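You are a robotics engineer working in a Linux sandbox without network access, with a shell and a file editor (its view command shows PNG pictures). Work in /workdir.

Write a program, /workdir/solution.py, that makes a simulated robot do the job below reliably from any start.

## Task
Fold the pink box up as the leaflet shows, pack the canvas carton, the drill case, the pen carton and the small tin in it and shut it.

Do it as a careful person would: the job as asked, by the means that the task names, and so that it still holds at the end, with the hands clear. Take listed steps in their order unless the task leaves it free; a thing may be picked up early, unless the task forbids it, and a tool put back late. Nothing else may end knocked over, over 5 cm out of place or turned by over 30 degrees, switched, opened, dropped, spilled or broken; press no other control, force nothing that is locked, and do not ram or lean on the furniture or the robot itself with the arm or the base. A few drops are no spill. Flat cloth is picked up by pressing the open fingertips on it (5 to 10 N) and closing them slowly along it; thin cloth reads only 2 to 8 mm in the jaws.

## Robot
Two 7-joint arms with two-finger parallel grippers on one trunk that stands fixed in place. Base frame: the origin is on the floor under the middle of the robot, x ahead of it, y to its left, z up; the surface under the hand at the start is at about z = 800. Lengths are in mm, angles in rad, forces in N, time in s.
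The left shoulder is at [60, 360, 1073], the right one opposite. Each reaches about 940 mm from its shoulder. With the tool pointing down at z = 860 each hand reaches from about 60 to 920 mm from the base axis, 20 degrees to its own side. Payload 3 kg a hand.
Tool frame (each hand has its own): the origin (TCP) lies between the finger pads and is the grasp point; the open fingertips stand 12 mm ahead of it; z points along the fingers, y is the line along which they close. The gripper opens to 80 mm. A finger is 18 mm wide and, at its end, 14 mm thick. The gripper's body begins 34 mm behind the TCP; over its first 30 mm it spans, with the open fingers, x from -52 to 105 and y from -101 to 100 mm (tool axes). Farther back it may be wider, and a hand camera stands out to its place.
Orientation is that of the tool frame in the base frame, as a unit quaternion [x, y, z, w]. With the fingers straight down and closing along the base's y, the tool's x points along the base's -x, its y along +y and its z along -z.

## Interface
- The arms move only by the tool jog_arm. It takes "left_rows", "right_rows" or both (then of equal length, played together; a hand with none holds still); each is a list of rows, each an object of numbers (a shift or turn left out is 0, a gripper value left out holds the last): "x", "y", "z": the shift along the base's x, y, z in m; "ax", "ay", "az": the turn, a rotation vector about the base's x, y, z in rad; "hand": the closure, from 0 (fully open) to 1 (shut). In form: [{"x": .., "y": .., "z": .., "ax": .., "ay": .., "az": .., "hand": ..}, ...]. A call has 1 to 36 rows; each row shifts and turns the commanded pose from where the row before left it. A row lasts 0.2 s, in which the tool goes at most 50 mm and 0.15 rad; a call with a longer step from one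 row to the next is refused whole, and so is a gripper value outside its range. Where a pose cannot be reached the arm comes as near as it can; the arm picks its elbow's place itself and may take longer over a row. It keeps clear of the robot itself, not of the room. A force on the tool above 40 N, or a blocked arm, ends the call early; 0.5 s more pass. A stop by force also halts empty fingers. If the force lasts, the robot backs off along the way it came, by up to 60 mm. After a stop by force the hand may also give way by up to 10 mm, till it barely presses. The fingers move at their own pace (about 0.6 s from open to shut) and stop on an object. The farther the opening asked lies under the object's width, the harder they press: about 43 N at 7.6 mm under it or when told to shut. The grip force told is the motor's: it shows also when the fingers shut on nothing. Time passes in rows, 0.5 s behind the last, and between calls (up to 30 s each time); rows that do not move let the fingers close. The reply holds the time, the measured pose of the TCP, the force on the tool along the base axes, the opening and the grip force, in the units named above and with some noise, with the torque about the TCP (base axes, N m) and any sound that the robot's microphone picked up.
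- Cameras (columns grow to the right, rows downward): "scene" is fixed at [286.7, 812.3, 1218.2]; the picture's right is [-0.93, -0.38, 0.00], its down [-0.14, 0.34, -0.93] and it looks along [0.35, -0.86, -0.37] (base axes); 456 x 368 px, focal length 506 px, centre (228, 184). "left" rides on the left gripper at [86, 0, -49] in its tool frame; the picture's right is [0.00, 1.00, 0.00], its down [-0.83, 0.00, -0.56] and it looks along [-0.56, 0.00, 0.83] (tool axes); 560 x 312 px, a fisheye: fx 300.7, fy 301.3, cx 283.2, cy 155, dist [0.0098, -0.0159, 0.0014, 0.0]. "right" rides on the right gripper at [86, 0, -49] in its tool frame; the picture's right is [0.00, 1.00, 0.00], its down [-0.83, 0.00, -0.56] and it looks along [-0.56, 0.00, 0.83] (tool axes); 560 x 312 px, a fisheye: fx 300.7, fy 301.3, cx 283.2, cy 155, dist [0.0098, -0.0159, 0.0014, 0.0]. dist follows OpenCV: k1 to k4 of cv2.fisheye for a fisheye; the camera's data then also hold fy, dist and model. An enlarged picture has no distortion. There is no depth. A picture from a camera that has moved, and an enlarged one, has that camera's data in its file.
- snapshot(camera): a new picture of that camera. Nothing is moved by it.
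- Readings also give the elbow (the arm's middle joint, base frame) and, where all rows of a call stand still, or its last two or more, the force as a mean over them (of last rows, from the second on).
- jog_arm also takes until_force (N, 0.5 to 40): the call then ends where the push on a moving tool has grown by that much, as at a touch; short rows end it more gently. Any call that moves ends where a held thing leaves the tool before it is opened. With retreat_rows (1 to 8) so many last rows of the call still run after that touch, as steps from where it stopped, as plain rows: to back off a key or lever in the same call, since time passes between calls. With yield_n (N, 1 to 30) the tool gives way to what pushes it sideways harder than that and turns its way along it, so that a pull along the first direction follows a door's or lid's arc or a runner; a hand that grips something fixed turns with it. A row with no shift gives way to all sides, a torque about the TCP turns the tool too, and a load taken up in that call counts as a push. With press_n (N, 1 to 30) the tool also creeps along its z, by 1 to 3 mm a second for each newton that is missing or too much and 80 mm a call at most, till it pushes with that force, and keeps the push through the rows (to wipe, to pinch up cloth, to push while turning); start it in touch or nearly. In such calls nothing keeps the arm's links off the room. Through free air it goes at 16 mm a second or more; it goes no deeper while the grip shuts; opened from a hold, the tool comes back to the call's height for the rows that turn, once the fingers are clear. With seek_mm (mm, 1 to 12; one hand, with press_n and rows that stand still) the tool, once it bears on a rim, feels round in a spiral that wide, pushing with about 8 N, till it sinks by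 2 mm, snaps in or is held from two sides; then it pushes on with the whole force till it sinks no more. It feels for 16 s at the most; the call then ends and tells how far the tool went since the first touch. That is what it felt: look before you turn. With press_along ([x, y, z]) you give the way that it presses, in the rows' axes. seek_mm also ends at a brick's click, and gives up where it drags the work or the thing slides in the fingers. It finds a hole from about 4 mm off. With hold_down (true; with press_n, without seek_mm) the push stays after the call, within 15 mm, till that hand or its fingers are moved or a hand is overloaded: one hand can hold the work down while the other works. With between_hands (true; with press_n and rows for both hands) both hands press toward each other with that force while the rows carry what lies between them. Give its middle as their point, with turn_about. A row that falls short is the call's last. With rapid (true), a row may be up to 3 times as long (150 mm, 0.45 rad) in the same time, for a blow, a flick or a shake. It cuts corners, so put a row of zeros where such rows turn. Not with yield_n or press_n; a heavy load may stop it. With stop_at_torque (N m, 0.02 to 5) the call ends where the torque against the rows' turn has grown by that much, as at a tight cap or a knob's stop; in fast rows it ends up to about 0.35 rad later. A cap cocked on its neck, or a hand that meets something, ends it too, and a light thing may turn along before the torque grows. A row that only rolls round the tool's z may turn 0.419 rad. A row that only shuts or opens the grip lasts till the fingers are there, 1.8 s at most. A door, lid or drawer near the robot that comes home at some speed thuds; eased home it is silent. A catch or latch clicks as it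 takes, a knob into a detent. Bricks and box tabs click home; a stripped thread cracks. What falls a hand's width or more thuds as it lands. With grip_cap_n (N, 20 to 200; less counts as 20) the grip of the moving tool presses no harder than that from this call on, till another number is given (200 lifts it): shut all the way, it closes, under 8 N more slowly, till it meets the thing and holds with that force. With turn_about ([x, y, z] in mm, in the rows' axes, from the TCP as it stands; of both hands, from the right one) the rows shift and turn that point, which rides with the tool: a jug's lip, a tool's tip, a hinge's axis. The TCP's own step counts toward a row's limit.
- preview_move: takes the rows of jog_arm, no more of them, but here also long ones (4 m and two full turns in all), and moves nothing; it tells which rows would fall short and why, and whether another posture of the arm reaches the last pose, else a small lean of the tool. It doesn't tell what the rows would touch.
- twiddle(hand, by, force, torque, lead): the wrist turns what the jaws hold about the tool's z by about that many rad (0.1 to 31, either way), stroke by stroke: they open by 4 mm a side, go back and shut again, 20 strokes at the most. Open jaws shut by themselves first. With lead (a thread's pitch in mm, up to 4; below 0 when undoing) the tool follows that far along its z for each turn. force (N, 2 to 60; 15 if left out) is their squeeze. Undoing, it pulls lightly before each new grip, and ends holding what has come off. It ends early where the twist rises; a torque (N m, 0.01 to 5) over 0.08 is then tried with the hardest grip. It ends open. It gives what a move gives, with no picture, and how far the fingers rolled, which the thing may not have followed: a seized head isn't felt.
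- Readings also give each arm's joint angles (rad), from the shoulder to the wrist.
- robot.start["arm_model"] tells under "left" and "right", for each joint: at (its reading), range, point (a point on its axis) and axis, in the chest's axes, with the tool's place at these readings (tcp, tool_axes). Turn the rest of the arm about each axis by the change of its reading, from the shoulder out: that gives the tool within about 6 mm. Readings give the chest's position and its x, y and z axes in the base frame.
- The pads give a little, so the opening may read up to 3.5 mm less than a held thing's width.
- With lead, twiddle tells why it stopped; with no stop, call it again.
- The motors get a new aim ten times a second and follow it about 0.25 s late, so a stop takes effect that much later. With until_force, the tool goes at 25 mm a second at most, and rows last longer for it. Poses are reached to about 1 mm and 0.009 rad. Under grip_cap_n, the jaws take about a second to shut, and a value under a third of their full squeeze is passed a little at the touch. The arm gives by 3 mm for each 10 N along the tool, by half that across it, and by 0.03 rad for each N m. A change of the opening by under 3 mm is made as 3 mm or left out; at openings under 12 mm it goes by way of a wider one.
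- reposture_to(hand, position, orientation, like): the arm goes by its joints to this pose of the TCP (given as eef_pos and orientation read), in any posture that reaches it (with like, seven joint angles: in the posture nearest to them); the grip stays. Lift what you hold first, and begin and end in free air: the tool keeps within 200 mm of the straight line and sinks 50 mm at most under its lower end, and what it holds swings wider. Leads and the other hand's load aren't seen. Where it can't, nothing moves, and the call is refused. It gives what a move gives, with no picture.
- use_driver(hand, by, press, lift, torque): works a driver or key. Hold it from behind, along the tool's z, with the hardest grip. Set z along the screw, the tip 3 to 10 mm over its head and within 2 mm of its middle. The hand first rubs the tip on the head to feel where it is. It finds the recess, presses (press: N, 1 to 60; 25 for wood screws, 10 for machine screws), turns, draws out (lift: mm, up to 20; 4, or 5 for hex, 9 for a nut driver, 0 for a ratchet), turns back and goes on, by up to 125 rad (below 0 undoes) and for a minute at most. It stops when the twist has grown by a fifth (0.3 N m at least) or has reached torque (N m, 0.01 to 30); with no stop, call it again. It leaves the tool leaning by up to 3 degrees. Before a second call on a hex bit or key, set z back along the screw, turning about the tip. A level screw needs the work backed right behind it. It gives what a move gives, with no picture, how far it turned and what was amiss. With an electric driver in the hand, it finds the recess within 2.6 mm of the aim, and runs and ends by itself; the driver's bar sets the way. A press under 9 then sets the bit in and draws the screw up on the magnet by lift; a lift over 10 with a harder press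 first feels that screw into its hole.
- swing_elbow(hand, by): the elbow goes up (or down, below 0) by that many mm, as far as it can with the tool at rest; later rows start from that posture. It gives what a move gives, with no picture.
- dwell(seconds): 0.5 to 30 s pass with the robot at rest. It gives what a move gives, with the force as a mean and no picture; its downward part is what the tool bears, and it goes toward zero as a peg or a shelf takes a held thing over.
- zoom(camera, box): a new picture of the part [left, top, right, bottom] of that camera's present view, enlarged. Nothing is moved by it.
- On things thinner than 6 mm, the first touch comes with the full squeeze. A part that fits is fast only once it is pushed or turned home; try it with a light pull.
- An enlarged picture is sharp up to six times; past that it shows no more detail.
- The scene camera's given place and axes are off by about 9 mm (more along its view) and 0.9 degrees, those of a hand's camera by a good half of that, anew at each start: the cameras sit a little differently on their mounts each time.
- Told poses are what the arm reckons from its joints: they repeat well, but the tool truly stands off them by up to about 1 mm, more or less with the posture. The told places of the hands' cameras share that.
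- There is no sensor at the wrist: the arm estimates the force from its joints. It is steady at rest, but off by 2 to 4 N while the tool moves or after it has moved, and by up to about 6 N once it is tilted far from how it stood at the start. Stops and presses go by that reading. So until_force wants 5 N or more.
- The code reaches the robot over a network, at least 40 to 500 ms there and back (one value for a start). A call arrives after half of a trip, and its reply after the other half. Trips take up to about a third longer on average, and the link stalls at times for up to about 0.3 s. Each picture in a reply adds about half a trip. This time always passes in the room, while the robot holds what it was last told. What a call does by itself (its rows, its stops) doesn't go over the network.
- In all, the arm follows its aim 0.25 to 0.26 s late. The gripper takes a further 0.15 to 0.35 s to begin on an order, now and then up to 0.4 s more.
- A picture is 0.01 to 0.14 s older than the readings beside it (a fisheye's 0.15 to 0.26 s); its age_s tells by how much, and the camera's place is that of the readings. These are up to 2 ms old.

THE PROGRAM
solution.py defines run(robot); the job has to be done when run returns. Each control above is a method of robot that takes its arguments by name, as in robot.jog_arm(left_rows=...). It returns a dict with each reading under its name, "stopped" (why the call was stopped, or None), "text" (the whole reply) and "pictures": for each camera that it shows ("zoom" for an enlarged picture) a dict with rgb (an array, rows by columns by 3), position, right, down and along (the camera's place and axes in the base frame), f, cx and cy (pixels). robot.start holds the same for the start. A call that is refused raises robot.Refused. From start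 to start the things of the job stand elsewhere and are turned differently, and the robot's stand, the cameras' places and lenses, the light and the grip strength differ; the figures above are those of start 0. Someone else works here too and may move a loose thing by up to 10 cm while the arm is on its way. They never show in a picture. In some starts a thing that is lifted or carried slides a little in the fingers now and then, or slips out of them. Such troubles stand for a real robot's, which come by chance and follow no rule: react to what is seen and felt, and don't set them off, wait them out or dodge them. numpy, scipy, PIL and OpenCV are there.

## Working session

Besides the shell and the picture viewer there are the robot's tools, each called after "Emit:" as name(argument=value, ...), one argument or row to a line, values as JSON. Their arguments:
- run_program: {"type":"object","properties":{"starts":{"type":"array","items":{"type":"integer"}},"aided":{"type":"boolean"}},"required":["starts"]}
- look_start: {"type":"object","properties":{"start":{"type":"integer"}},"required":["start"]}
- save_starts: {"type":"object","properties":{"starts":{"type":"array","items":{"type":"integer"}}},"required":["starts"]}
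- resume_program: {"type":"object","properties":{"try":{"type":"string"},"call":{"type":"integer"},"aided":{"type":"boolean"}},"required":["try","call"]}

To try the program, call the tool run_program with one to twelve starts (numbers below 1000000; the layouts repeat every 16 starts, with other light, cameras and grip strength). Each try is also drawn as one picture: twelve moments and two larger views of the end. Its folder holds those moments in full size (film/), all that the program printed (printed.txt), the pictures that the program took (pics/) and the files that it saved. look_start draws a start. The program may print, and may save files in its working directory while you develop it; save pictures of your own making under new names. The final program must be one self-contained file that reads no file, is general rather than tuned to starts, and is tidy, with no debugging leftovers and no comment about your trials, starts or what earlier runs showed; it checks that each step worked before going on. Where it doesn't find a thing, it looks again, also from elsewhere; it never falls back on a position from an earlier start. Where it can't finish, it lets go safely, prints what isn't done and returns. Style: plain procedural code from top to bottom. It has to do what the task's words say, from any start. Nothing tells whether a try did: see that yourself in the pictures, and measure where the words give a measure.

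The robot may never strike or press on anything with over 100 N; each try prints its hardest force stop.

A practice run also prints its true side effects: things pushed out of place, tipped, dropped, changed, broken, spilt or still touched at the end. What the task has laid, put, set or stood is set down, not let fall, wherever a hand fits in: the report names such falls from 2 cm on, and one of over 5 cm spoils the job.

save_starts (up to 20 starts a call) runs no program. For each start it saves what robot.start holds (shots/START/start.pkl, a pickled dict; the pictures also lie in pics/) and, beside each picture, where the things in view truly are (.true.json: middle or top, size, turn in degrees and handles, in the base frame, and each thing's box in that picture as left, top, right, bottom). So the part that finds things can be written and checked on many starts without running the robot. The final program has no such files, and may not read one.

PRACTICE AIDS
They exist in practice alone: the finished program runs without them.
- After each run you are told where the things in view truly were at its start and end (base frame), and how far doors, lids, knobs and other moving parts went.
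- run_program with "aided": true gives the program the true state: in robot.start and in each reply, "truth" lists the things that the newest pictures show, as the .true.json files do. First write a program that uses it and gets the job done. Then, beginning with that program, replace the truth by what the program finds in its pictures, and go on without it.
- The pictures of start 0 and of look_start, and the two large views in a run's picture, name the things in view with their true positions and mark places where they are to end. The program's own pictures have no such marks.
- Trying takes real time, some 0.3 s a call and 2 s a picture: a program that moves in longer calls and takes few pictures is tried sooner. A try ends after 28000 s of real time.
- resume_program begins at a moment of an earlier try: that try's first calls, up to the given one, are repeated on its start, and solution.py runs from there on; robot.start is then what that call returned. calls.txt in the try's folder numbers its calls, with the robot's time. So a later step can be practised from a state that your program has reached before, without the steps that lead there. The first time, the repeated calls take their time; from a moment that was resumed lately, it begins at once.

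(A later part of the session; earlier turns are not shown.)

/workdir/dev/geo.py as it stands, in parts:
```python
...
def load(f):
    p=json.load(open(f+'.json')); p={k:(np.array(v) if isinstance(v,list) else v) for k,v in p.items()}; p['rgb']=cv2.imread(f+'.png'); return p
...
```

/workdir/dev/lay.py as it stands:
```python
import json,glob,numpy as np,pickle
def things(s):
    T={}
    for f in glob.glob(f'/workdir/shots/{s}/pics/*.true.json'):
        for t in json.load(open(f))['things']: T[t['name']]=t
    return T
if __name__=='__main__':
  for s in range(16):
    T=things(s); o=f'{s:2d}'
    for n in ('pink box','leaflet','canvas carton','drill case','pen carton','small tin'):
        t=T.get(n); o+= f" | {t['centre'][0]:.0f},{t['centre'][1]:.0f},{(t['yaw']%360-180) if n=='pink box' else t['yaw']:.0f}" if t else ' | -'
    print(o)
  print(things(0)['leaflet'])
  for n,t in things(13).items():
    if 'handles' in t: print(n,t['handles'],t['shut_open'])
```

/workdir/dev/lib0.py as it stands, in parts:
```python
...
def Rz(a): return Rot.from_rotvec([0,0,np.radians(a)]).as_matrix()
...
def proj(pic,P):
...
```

```bash
cd /workdir; for n in 020 021 023 024 026; do d=$(ls -d runs/${n}_*); echo "=== $d"; grep -v '^#' $d/log.txt | cut -c1-200; done; python dev/lay.py | head -16
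```

```text
=== runs/020_start13
 l [-182.4  762.7  299.9] err [-1.1 -0.5 -0.1] 0.3 F [-0.2  0.5 -0.6] w 80.0
 r [ -63.4 -156.8   15.4] err [ 2.2  3.1 10.1] 0.2 F [-6.   8.7 23.2] w 80.0
@ [-85. -67.] [ -85. -160.] [ 23.8 -44. ] 25.0 10 15 -> [-17. -17.] 16.0 junction err [-4.4 11.7]
 r [ -83.2 -119.4   15.2] err [2.4 2.  9.9] 0.5 F [ 0.1  6.6 20.7] w 80.0
@ [-85. -67.] [ -85. -160.] [ 1.5 -6.8] 25.0 10 15 -> [-44.  -2.] 18.0 junction err [-1.4  0.3]
 r [ -80.8 -114.5   15.4] err [ 2.5  1.2 10.1] 0.6 F [-0.8  4.6 23.1] w 80.0
@ [-85. -67.] [ -85. -160.] [1.3 0.7] 25.0 10 15 -> [-47. -11.] 20.0 junction err [-0.4 -0.4]
 r [  -8.1 -101.4   15.2] err [ 1.3 -2.8  9.9] 0.3 F [-5. -4. 23.] w 80.0
@ [-85. -67.] [ -85. -160.] [26.7 75.4] 25.0 10 15 -> [-14.  41.] 20.0 junction err [ 0.6 -7.5]
 r [ -54.7 -117.4   15.1] err [ 1.6 -2.4  9.8] 0.5 F [ 0.3 -5.3 22.7] w 79.9
@ [-85. -67.] [ -85. -160.] [ 7.5 31.5] 11.999999999999966 10 15 -> [-7. 11.] 10.0 junction err [ 2.  -2.1]
 r [ -82.2 -111.1  105.7] err [-0.4  0.7  0.4] 0.3 F [-0.3  3.4  1.5] w 80.0
 r [-141.4   69.     5.2] err [-1.   0.   0.8] 0.2 F [-2.1  2.5  4.6] w 50.0
 r [-136.2   68.5   27.9] err [-0.5  0.8  0.1] 0.2 F [-2.5  2.7  3. ] w 13.0
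@ clamp 26.3 2.2 [532.0, -267.0, 803.0]
 r [-57.4  68.4  42.5] err [-0.4  0.3  0.7] 0.3 F [0.6 0.7 3.6] w 2.2
@ top 128.6 [530.0, -267.0, 802.0] 1
 r [-104.4   68.3   53.1] err [-0.3  0.7  0.8] 0.3 F [-0.2  2.3  1.1] w 2.2
 r [-104.9   69.   142.4] err [-1.   0.2  0.1] 0.3 F [-0.1  1.1  2.1] w 30.1
@ rest 66.3 [0. 1.] 0.0
 r [141.7  69.    5.1] err [-1.   0.3  0.7] 0.2 F [-0.1  3.4  2.9] w 50.2
 r [136.8  68.5  28.3] err [-0.5 -0.2  0.5] 0.3 F [1.  4.4 2. ] w 13.1
@ clamp 23.9 2.5 [533.0, -270.0, 804.0]
 r [58.4 68.3 42.9] err [-0.3  0.7  1.1] 0.5 F [-1.   3.7  7. ] w 2.2
@ top 129.1 [533.0, -266.0, 802.0] 1
 r [104.5  68.3  52.8] err [-0.3 -0.6  0.5] 0.3 F [-0.4  0.9  2.3] w 2.2
 r [105.6  68.7 143. ] err [-0.7  0.5  0.7] 0.4 F [-1.5  1.2  0.1] w 30.1
@ rest 66.5 [3. 0.] 0.0
=== runs/021_start13
 r [-129.9  100.4  150.5] err [-0.4  0.1  0.5] 0.3 F [0.9 3.3 2.9] w 30.1
hold left 2.8
 r [-89.9  42.3  41.9] err [-0.5  0.6 -0.1] 0.2 F [-0.4  4.   0.5] w 0.0
@ top right front ear 171.8 lfe=0 ls=70 fw=-0 wt=-0 iw=-0 lbe=0 rfe=172 rs=56 BW=-1 rbe=0 llw=0
@ rest right front ear 90.8 lfe=0 ls=70 fw=-0 wt=-0 iw=-0 lbe=0 rfe=91 rs=56 BW=-1 rbe=0 llw=0 [ 0. -1.] 1.0
hold right 2.4
 l [90.3 42.  42.5] err [-0.2 -0.2  0.5] 0.1 F [0.3 1.  1.1] w 0.0
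@ top left front ear 171.0 lfe=171 ls=56 fw=-0 wt=-0 iw=-0 lbe=0 rfe=91 rs=70 BW=-1 rbe=0 llw=0 rlw=1
@ rest left front ear 90.5 lfe=90 ls=56 fw=-0 wt=-0 iw=-0 lbe=0 rfe=91 rs=70 BW=-1 rbe=0 llw=0 rlw=1 [1. 1.] -1.0
 l [ 91.2 -41.5  42.5] err [-0.3  0.7  0.5] 0.2 F [1.4 0.1 2. ] w 0.0
@ top left back ear 171.7 lfe=90 ls=55 fw=-0 wt=-0 iw=-0 lbe=172 rfe=91 rs=70 BW=-1 rbe=0 llw=0 rlw=1 l=-0
@ rest left back ear 91.3 lfe=90 ls=55 fw=-0 wt=-0 iw=-0 lbe=91 rfe=91 rs=69 BW=-0 rbe=0 llw=0 rlw=1 l=-0 [-2.  1.] 1.0
hold left 2.8
 r [-89.7 -41.2  42.5] err [-0.6  0.8  0.5] 0.3 F [0.6 3.7 2.3] w 0.0
@ top right back ear 172.0 lfe=90 ls=70 fw=-0 wt=-0 iw=-0 lbe=91 rfe=91 rs=54 BW=-0 rbe=172 llw=0 rlw=1 l=0
@ rest right back ear 91.4 lfe=90 ls=70 fw=-0 wt=-0 iw=-0 lbe=91 rfe=91 rs=54 BW=-0 rbe=91 llw=0 rlw=1 l=0 [1. 0.] 0.0
hold right 0.0
=== runs/023_start13
 r [ -75.7 -114.5  141.8] err [-0.1  0.6 -0.1] 0.2 F [-0.6  0.4  3.8] w 49.9
 r [-110.1  -44.6   37.5] err [-0.4  0.2  0.7] 0.2 F [-0.6  1.5  2.2] w 49.9
 l [93.5 10.1 48.7] err [-0.1  0.4  1.2] 0.1 F [-2.   4.3  2.5] w 2.3
 r [-91.9 -45.   41.9] err [ 0.  -0.4  0.4] 0.3 F [-1.9  1.1  1.8] w 2.8
 r [-91.4 -45.4  41.8] err [0.4 0.1 7.3] 0.3 F [-3.5  0.4 18.4] w 2.8
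front wall=-0 wall top=-0 inner wall=-0 left side=67 right side=90 left front ear=90 right front ear=91
 l [ 99.2 189.4 -47.6] err [-0.7  0.2 -0.4] 0.3 F [-3.8  2.2  1.2] w 80.0
front wall=0 wall top=-0 inner wall=-0 left side=67 right side=90 left front ear=90 right front ear=91
 l [ 99.4 116.9  61.6] err [0.4 0.4 0.7] 0.4 F [-2.1  2.8  1.4] w 80.0
front wall=65 wall top=7 inner wall=6 left side=67 right side=90 left front ear=90 right front ear=91
 l [98.9 87.5 70.3] err [-0.9  0.2 -0. ] 0.2 F [-0.3  2.5  1.7] w 80.0
front wall=84 wall top=5 inner wall=5 left side=67 right side=90 left front ear=90 right front ear=91
 l [76.7 78.4 72.7] err [-0.3  2.5  0.8] 0.4 F [-3.1  7.2  2.9] w 77.0
front wall=90 wall top=7 inner wall=6 left side=87 right side=91 left front ear=91 right front ear=91
 l [75.5 56.2 69.5] err [-1.7  1.4 -0. ] 0.4 F [-6.1  5.2  3.1] w 77.3
45 front wall=91 wall top=27 inner wall=13 left side=92 right side=91 left front ear=91 right front ear=92
 l [73.8 34.7 65.7] err [0.6 0.9 2.4] 0.4 F [-2.3  5.8  5.7] w 71.5
70 front wall=90 wall top=53 inner wall=12 left side=92 right side=91 left front ear=91 right front ear=92
 l [73.6 36.9 60.9] err [0.6 1.3 2.4] 0.3 F [-0.7  4.8  5.8] w 67.1
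82 front wall=90 wall top=64 inner wall=11 left side=90 right side=91 left front ear=91 right front ear=91
 l [72.7 36.1 56. ] err [1.6 1.1 2.2] 0.6 F [0.8 4.9 5.1] w 64.2
92 front wall=90 wall top=74 inner wall=11 left side=90 right side=91 left front ear=90 right front ear=91
 l [70.6 36.2 52.7] err [1.  0.6 2.6] 0.4 F [0.3 4.7 5. ] w 59.3
110 front wall=90 wall top=91 inner wall=10 left side=91 right side=91 left front ear=90 right front ear=91
 l [68.5 38.2 51.1] err [1.5 0.6 4. ] 0.5 F [1.1 3.2 6.9] w 56.6
130 front wall=90 wall top=99 inner wall=15 left side=91 right side=91 left front ear=90 right front ear=90
 l [66.4 41.7 50.8] err [2.1 0.4 5.8] 0.6 F [2.8 4.1 9.5] w 56.2
150 front wall=90 wall top=99 inner wall=29 left side=91 right side=91 left front ear=90 right front ear=90
 l [ 49.  104.9  45.4] err [2.1 0.1 3.3] 0.4 F [2.7 3.5 4.4] w 80.0
front wall=90 wall top=98 inner wall=41 left side=91 right side=90 left front ear=90 right front ear=90
 l [49.4 63.6 34.1] err [-0.7  0.4  1.8] 0.4 F [-4.6  4.2  2.8] w 48.6
front wall=90 wall top=96 inner wall=34 left side=90 right side=90 left front ear=90 right front ear=90
 l [49.7 73.3 33.5] err [-0.4  0.7  1.2] 0.1 F [ 0.4  0.8 -0.2] w 29.4 stopped in row 1 (left hand): the held thing left the tool; the commanded pose is now the measured one
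front wall=90 wall top=98 inner wall=51 left side=90 right side=90 left front ear=90 right front ear=90
 l [48.5 79.5 33.6] err [ 0.5 -0.5  1.3] 1.1 F [0.2 2.9 3.5] w 20.0
front wall=90 wall top=90 inner wall=71 left side=89 right side=90 left front ear=90 right front ear=90
 l [48.9 81.4 34. ] err [ 1.8 -0.   1.7] 1.4 F [4.  1.8 4.1] w 18.5
front wall=89 wall top=86 inner wall=77 left side=89 right side=90 left front ear=90 right front ear=90
front wall=89 wall top=86 inner wall=78 left side=89 right side=90 left front ear=90 right front ear=90 18.2 []
front wall=88 wall top=81 inner wall=64 left side=88 right side=90 left front ear=89 right front ear=90
 l [ 48.8  83.5 131.6] err [-0.3 -0.2 -0.7] 0.4 F [ 1.3  0.8 -1.5] w 49.9
front wall=52 wall top=56 inner wall=43 left side=67 right side=67 left front ear=85 right front ear=90
=== runs/024_start13
front wall=90 wall top=98 inner wall=41 left side=91 right side=90 left front ear=90 right front ear=90
 l [48.5 75.1 33.4] err [-0.8 -0.5 -1.3] 0.4 F [3.3 1.5 2.1] w 45.4
front wall=90 wall top=98 inner wall=49 left side=90 right side=90 left front ear=90 right front ear=90
 l [49.  74.5 28. ] err [-2.7 -0.1 -1. ] 0.3 F [-0.7  1.9  3.3] w 24.1
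front wall=90 wall top=83 inner wall=81 left side=89 right side=90 left front ear=91 right front ear=91
 l [48.6 79.8 28.3] err [-1.6 -0.4 -0.1] 0.3 F [-1.4  3.7  6.4] w 11.2
front wall=90 wall top=71 inner wall=109 left side=88 right side=90 left front ear=91 right front ear=90 []
front wall=90 wall top=71 inner wall=109 left side=88 right side=90 left front ear=91 right front ear=90 11.0 []
 l [48.2 81.2 28.1] err [-0.2 -0.8  0.1] 0.3 F [3.5 0.4 5.7] w 9.6
4 front wall=90 wall top=71 inner wall=109 left side=88 right side=90 left front ear=91 right front ear=90 []
 l [48.1 83.2 27.9] err [ 0.1 -0.9  0.6] 0.5 F [ 5.2 -1.8  5.5] w 9.2
0 front wall=90 wall top=70 inner wall=110 left side=88 right side=90 left front ear=91 right front ear=90 []
 l [48.2 84.1 27.1] err [ 0.2 -0.8  0.8] 1.3 F [ 7.2 -3.1  5.3] w 9.6
-5 front wall=90 wall top=70 inner wall=110 left side=88 right side=90 left front ear=91 right front ear=90 []
 l [48.8 83.2 27.4] err [-0.  -0.2  0.1] 0.3 F [3.9 0.6 5. ] w 9.4
0 front wall=90 wall top=75 inner wall=106 left side=88 right side=90 left front ear=91 right front ear=90 []
front wall=90 wall top=76 inner wall=103 left side=88 right side=90 left front ear=91 right front ear=90
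=== runs/026_start13
front wall=90 wall top=76 inner wall=102 left side=88 right side=90 right front ear=90
 l [47.7 84.5 22.5] err [-1.3 -1.3 -0.8] 0.4 F [-1.  -0.9  6.7] w 16.3 heard: click, click
11 front wall=90 wall top=80 inner wall=99 left side=89 right side=90 right front ear=90 ['heard: click, click'] 0 [-3.7, 0.6, 17.0]
 l [47.9 84.  22.7] err [-0.8 -1.1  2.4] 0.3 F [-0.5  1.  11.2] w 16.3
8 front wall=90 wall top=80 inner wall=99 left side=89 right side=90 right front ear=90 [] 0 [-2.3, 1.1, 16.6]
 l [47.8 83.7 22.2] err [-0.5 -1.2  4.9] 0.2 F [-0.3  2.1 16.5] w 16.3
5 front wall=90 wall top=82 inner wall=98 left side=89 right side=90 right front ear=90 [] 0 [-3.3, 0.5, 15.6]
 l [47.7 83.9 21.1] err [-0.7 -1.3  6.8] 0.2 F [-0.7  3.1 19.3] w 16.3
2 front wall=90 wall top=87 inner wall=93 left side=89 right side=90 right front ear=90 [] 1 [-3.6, 0.1, 16.7]
 l [47.8 83.8 20.2] err [-0.6 -1.2  8.9] 0.3 F [-2.2  4.2 23.3] w 16.3
-1 front wall=90 wall top=89 inner wall=90 left side=89 right side=90 right front ear=90 [] 1 [-4.4, 0.1, 16.9]
 l [49.  84.3 79. ] err [-1.1 -0.  -2.3] 0.4 F [0.4 0.2 0.3] w 40.3
front wall=90 wall top=90 inner wall=90 left side=89 right side=90 right front ear=90
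 l [416.1  48.6 197.5] err [-1.9  0.2 -2.5] 0.3 F [ 0.8 -0.3  0.1] w 40.3
 r [  84.5 -144.5   39.9] err [-0.5  0.4  0. ] 0.3 F [-4.5  0.9 15.7] w 2.8
@ slid [-1.  1.] 0.0 [722.0, -269.0, 801.0] -89.99999999999999
 0 | 691,-271,28 | 843,136,-92 | 647,173,-176 | 587,-2,80 | 594,303,90 | 677,40,26
 1 | 608,-318,-2 | 794,140,-90 | 652,211,92 | 635,-43,165 | 535,45,-108 | 540,157,18
 2 | 642,-243,-20 | 775,206,-88 | 583,284,29 | 590,70,-97 | 523,51,-84 | 567,177,-8
 3 | 617,-297,25 | 779,135,-91 | 631,244,95 | 614,-17,87 | 512,146,-74 | 594,124,-153
 4 | 702,-402,7 | 894,90,-90 | 720,170,-93 | 734,14,-87 | 642,65,-85 | 650,-81,101
 5 | 632,-310,-29 | 794,145,-89 | 592,259,-65 | 601,8,-174 | 510,-56,-81 | 564,127,-22
 6 | 691,-343,11 | 794,147,-90 | 623,249,102 | 591,-86,-158 | 511,146,-94 | 607,16,-122
 7 | 677,-290,15 | 800,185,-90 | 631,155,85 | 538,24,75 | 552,236,96 | 651,6,42
 8 | 688,-333,-33 | 831,106,-85 | 631,258,152 | 645,-43,134 | 576,110,-86 | 651,65,-171
 9 | 748,-290,-16 | 844,140,-90 | 675,334,64 | 607,35,-55 | 671,164,-59 | 649,-76,2
10 | 669,-291,-6 | 776,133,-89 | 578,303,-166 | 604,-19,5 | 578,126,-68 | 508,-63,-57
11 | 735,-335,-9 | 788,117,-90 | 545,248,107 | 601,-94,-124 | 607,36,-5 | 617,119,-156
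12 | 722,-386,-19 | - | 631,98,-94 | 602,-116,44 | 546,186,119 | 549,16,-154
13 | 660,-290,6 | - | 636,262,89 | 639,-19,-80 | 564,200,103 | 653,150,172
14 | 692,-353,-20 | 794,136,-91 | 629,250,89 | 542,27,-104 | 657,-50,-88 | 545,156,-130
15 | 713,-335,-29 | 794,140,-90 | 634,257,97 | 595,-97,164 | 540,200,-75 | 581,63,61
```

```bash
cd /workdir; cat > v/mv.py <<'E'
import pickle,sys,cv2,numpy as np
V=pickle.load(open(sys.argv[1],'rb'))
ims=[v[2]['rgb'] for v in V if v[0]!='touch']
while len(ims)%3: ims.append(ims[0]*0)
im=np.vstack([np.hstack(ims[i:i+3]) for i in range(0,len(ims),3)])
cv2.imwrite('v/a.png',im[...,::-1])
print({k:v for k,v in V[0][2].items() if k!='rgb'})
E
python v/mv.py runs/042_start4/views.pkl; ls runs | tail -8; cat shots/4/pics/000_right.true.json | head -c 2500
```

```text
{'position': array([ 334.5,  260.9, 1178.4]), 'right': array([-8.e-04,  1.e+00,  1.e-04]), 'down': array([8.271e-01, 6.000e-04, 5.620e-01]), 'along': array([ 5.620e-01,  5.000e-04, -8.271e-01]), 'f': 300.7, 'cx': 283.2, 'cy': 155.0, 'fy': 301.3, 'dist': array([ 0.0098, -0.0159,  0.0014,  0.    ]), 'model': 'fisheye', 'age_s': 0.178}
041_start4
041_start5
041_start8
041_start9
042_start4
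043_start11
043_start2
043_start8
{"time_s": 0.0, "things": [{"name": "pink box", "centre": [702.0, -402.0, 801.0], "size": [183.0, 173.0, 3.0], "yaw": -173.0, "tilt": 0, "foot_top_z": [800.0, 803.0], "box": [152, 152, 274, 243]}, {"name": "canvas carton", "centre": [720.0, 170.0, 810.0], "size": [130.0, 45.0, 20.0], "yaw": -93.0, "tilt": 0, "foot_top_z": [800.0, 820.0], "box": [474, 190, 529, 220]}, {"name": "pink box inside", "top": [702.0, -403.0, 803.0], "size": [156.0, 136.0], "yaw": -173.0}, {"name": "drill case", "centre": [734.0, 14.0, 810.0], "size": [85.0, 52.0, 20.0], "yaw": -87.0, "tilt": 0, "foot_top_z": [800.0, 820.0], "box": [417, 201, 465, 230]}, {"name": "pen carton", "centre": [642.0, 65.0, 809.0], "size": [125.0, 26.0, 18.0], "yaw": -85.0, "tilt": 0, "foot_top_z": [800.0, 818.0], "box": [447, 164, 508, 189]}, {"name": "small tin", "centre": [650.0, -81.0, 809.0], "size": [45.0, 45.0, 19.0], "yaw": 101.0, "tilt": 0, "foot_top_z": [800.0, 819.0], "box": [394, 167, 423, 196]}, {"name": "pink box right front ear", "centre": [571.0, -305.0, 801.0], "handles": [[572.0, -282.0, 801.0]], "moves": "turns", "axis": [0.99, 0.12, 0.0], "pivot": [574.0, -334.0, 801.0], "now": -0.0, "shut_open": [90.0, 0.0], "box": [247, 120, 294, 152]}, {"name": "leaflet", "centre": [894.0, 90.0, 933.0], "size": [420.0, 193.0, 265.0], "yaw": -90.0, "tilt": 0, "foot_top_z": [800.0, 1065.0], "box": [345, 216, 558, 368]}, {"name": "pink box right side", "centre": [584.0, -416.0, 801.0], "moves": "turns", "axis": [-0.12, 0.99, 0.0], "pivot": [611.0, -413.0, 801.0], "now": -0.0, "shut_open": [90.0, 0.0], "box": [142, 122, 254, 166]}, {"name": "pink box wall top", "centre": [684.0, -260.0, 801.0], "moves": "turns", "axis": [0.99, 0.12, 0.0], "pivot": [684.0, -263.0, 801.0], "now": -0.0,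 "shut_open": [90.0, 0.0], "box": [291, 151, 306, 233]}, {"name": "pink box inner wall", "centre": [680.0, -231.0, 801.0], "handles": [[678.0, -213.0, 801.0]], "moves": "turns", "axis": [0.99, 0.12, 0.0], "pivot": [684.0, -256.0, 801.0], "now": -0.0, "shut_open": [90.0, 0.0], "box": [296, 148, 335, 233]}, {"name": "pink box front wall", "centre": [688.0, -289.0, 801.0], "moves": "turns", "axis": [0.99, 0.12, 0.0], "pivot": [691.0, -316.0, 801.0], "now": -0.0, "shut_open": [90.0, 0.0], "box": [256, 148, 303, 236]}, {"name": "pink box right back ear", "centre": [598.0, -528.0, 801.0], "handles": [[605.0, -550.0, 801.0]], "moves": "turns", "axis": [-0.99, -0.12, 0.0], "pivot": [594.0, -499.0, 801.0], "now": 0.0, "shut_open": [9
```

View /workdir/v/a.png

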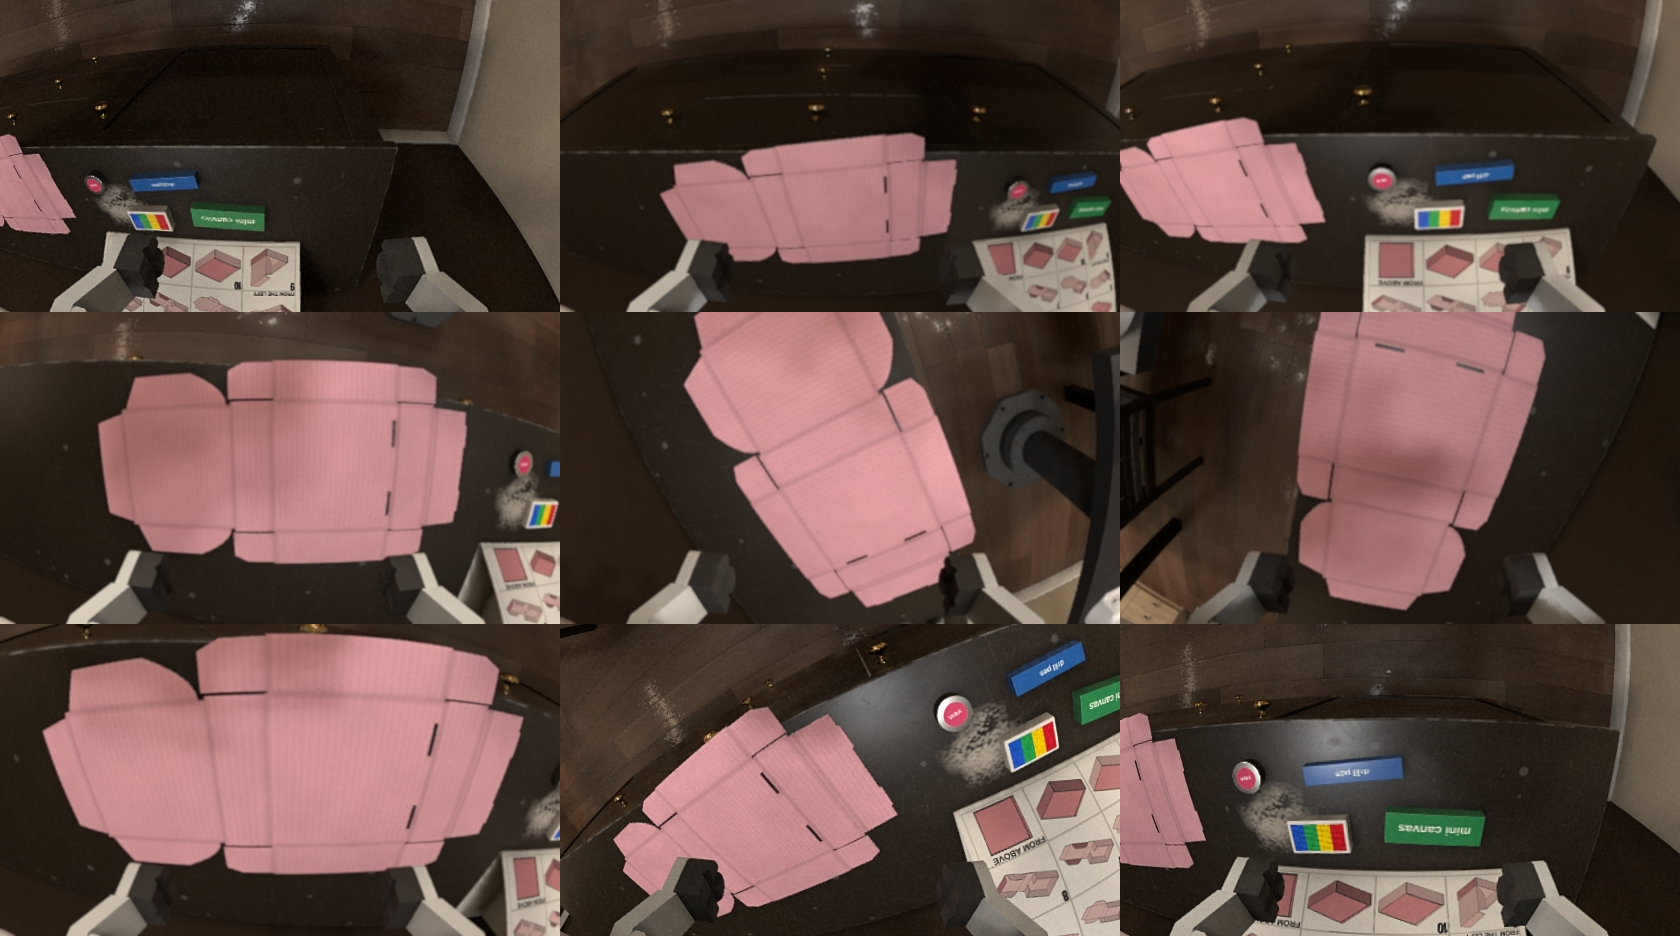

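```bash
cd /workdir; cat > v/mv2.py <<'E'
import pickle,sys,cv2,numpy as np
ims=[]
for s in (2,8,11):
    V=[v for v in pickle.load(open(f'runs/043_start{s}/views.pkl','rb')) if v[0]!='touch']
    ims+=[V[i][2]['rgb'] for i in (1,3,8)]
im=np.vstack([np.hstack(ims[i:i+3]) for i in range(0,len(ims),3)])
cv2.imwrite('v/a.png',im[...,::-1])
E
python v/mv2.py; python - <<'E'
import pickle,cv2,numpy as np
ims=[]
for s in range(16):
    r=pickle.load(open(f'/workdir/shots/{s}/start.pkl','rb'))
    ims.append(cv2.resize(r['pictures']['right']['rgb'],None,fx=.75,fy=.75,interpolation=cv2.INTER_AREA))
im=np.vstack([np.hstack(ims[i:i+4]) for i in range(0,16,4)])
cv2.imwrite('/workdir/v/b.png',im[...,::-1])
print(r.keys()); print(r['pictures']['scene'].keys())
E
```

```text
dict_keys(['stopped', 'text', 'time_s', 'left_eef_pos', 'left_orientation', 'left_wrist_force', 'left_torque', 'left_gripper_width', 'left_gripper_force', 'left_joint angles', 'left_elbow', 'right_eef_pos', 'right_orientation', 'right_wrist_force', 'right_torque', 'right_gripper_width', 'right_gripper_force', 'right_joint angles', 'right_elbow', 'chest position', 'chest axes', 'pictures', 'arm_model'])
dict_keys(['position', 'right', 'down', 'along', 'f', 'cx', 'cy', 'age_s', 'rgb'])
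```

View /workdir/v/a.png

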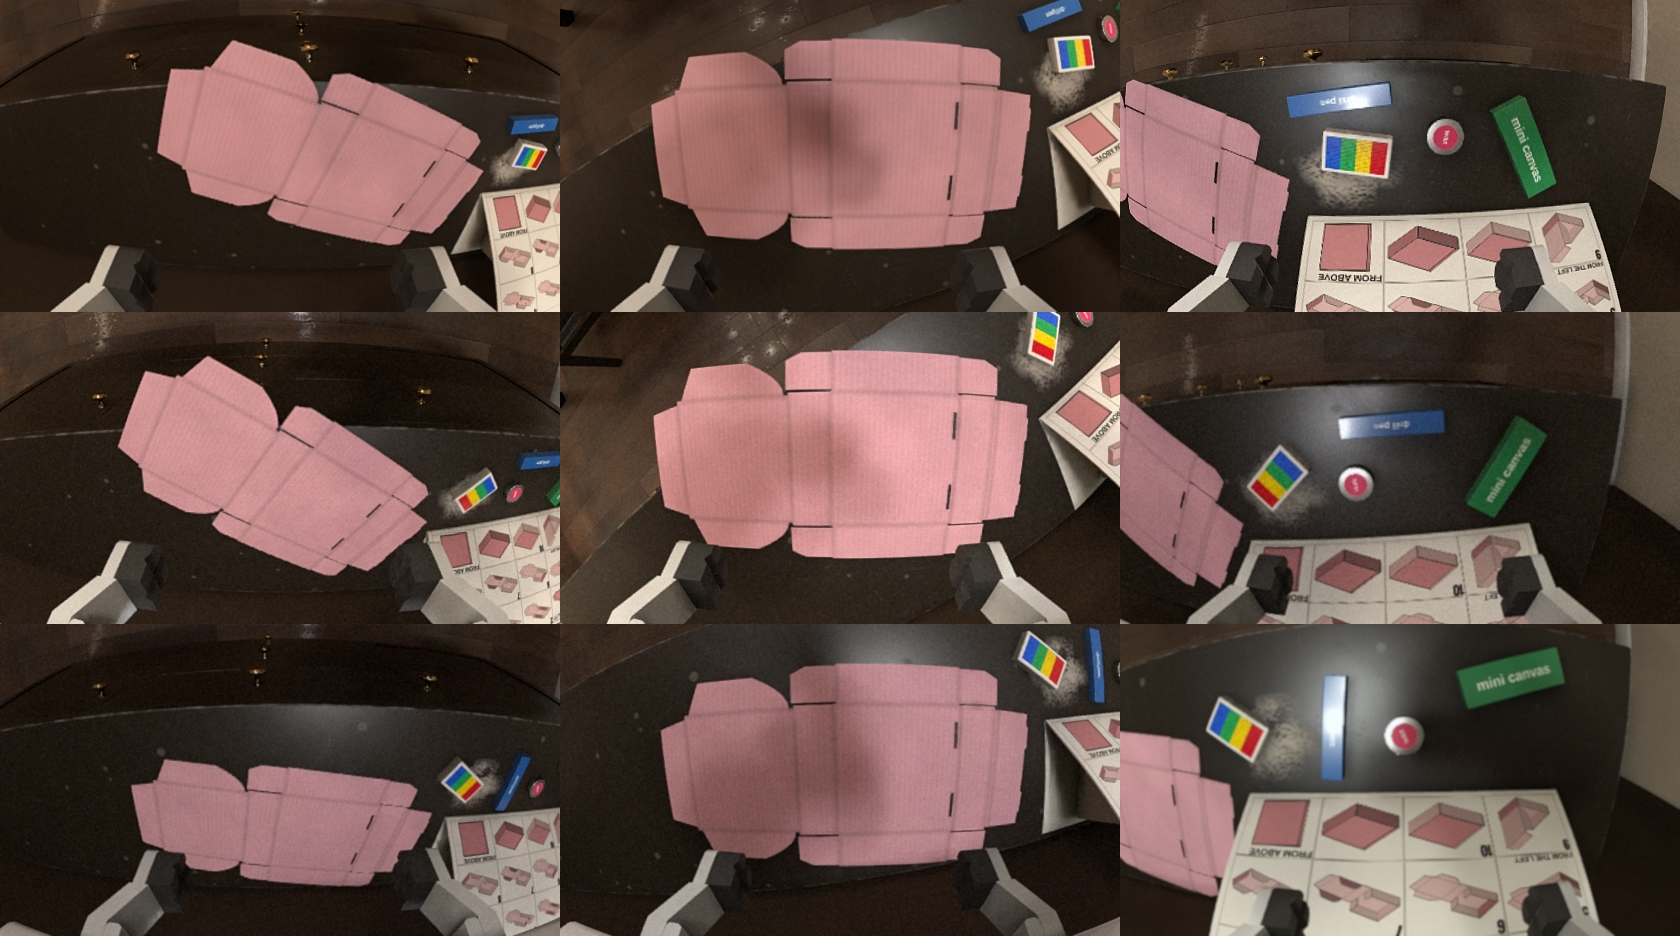

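View /workdir/v/b.png

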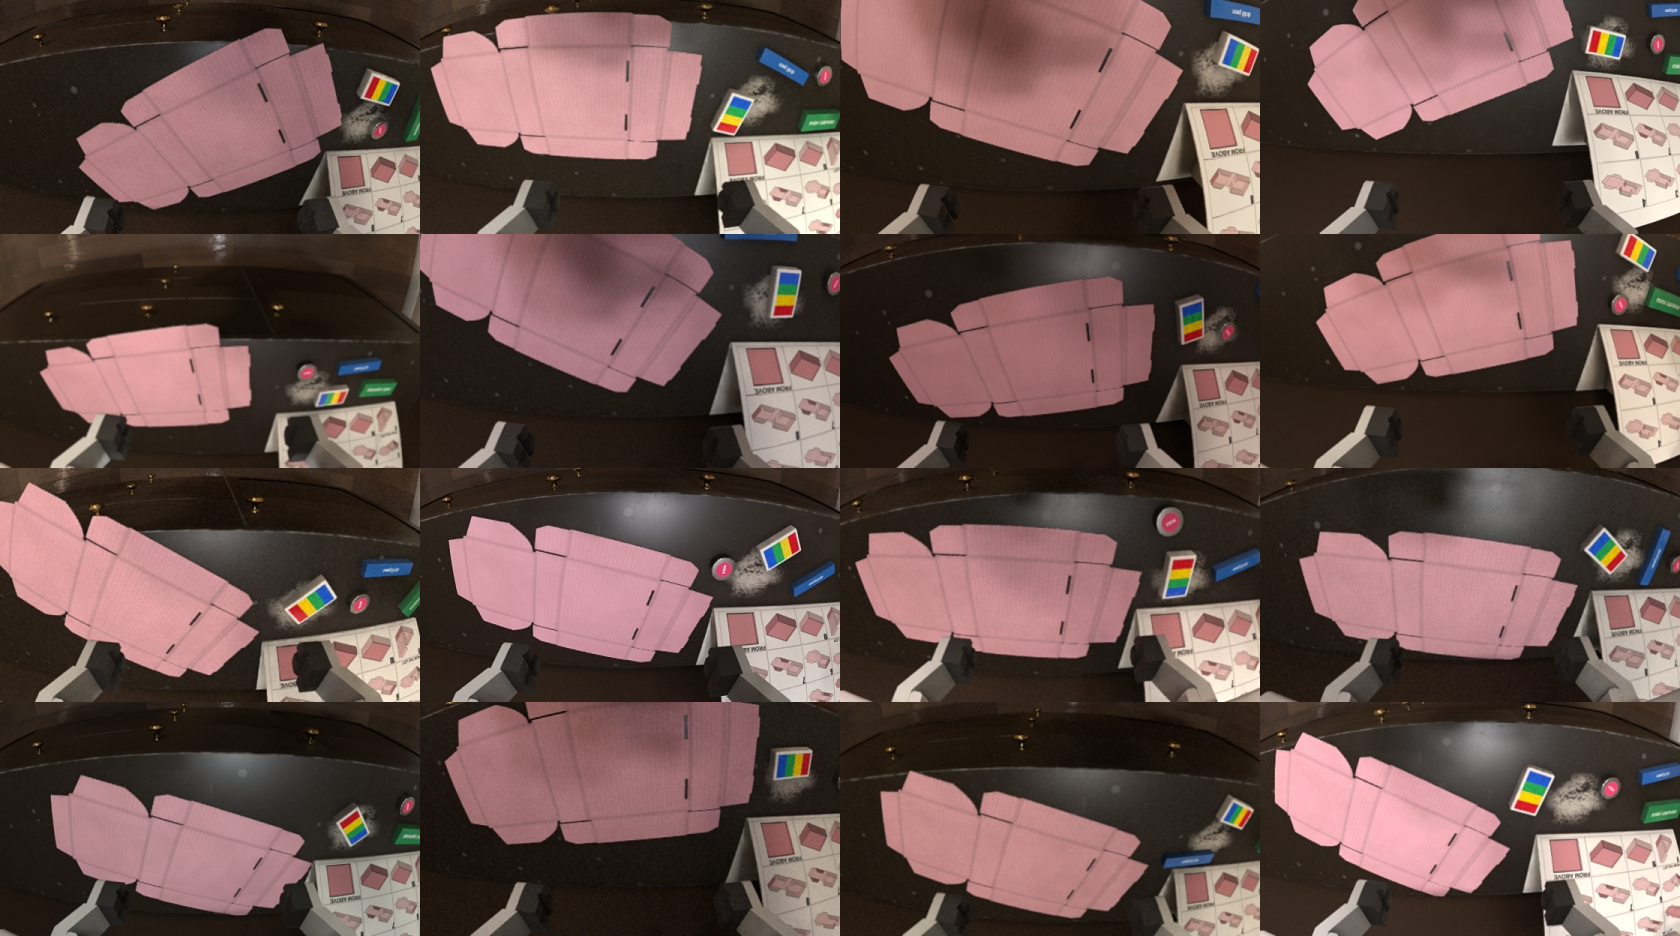

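```bash
cd /workdir; mkdir -p src; cat > v/rect.py <<'E'
import sys; sys.path.insert(0,'dev')
from lib0 import *; from lay import things; import cv2
V=[v for v in pickle.load(open('runs/043_start8/views.pkl','rb')) if v[0]!='touch']
T=things(8)['pink box']; c=np.array(T['centre'][:2]+[803.]); B=Rz(T['yaw']-180)
pic=V[6][2]; k=3
X,Y=np.meshgrid(np.arange(-160,160,1/k),np.arange(-360,215,1/k),indexing='ij')
P=c+np.c_[X.ravel(),Y.ravel(),0*X.ravel()]@B.T
uv=proj(pic,P).astype(np.float32).reshape(X.shape+(2,))
im=cv2.remap(pic['rgb'],uv[...,0],uv[...,1],cv2.INTER_CUBIC)
for x in range(-150,151,50): im[(x+160)*k,::4]=255
for y in range(-350,201,50): im[::4,(y+360)*k]=255
cv2.imwrite('v/a.png',im[...,::-1])
E
python v/rect.py; ls runs/032_start13/pics | grep -v zoom; ls runs/040_start13/pics | grep -v zoom;  ls runs/026_start13/pics | grep -v zoom
```

```text
209_scene.json
209_scene.png
265_scene.json
265_scene.png
294_scene.json
294_scene.png
307_right.json
307_right.png
321_right.json
321_right.png
335_right.json
335_right.png
356_right.json
356_right.png
358_scene.json
358_scene.png
358_scene.json
358_scene.png
359_right.json
359_right.png
416_right.json
416_right.png
417_scene.json
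417_scene.png
180_left.json
180_left.png
181_scene.json
181_scene.png
199_left.json
199_left.png
207_scene.json
207_scene.png
```

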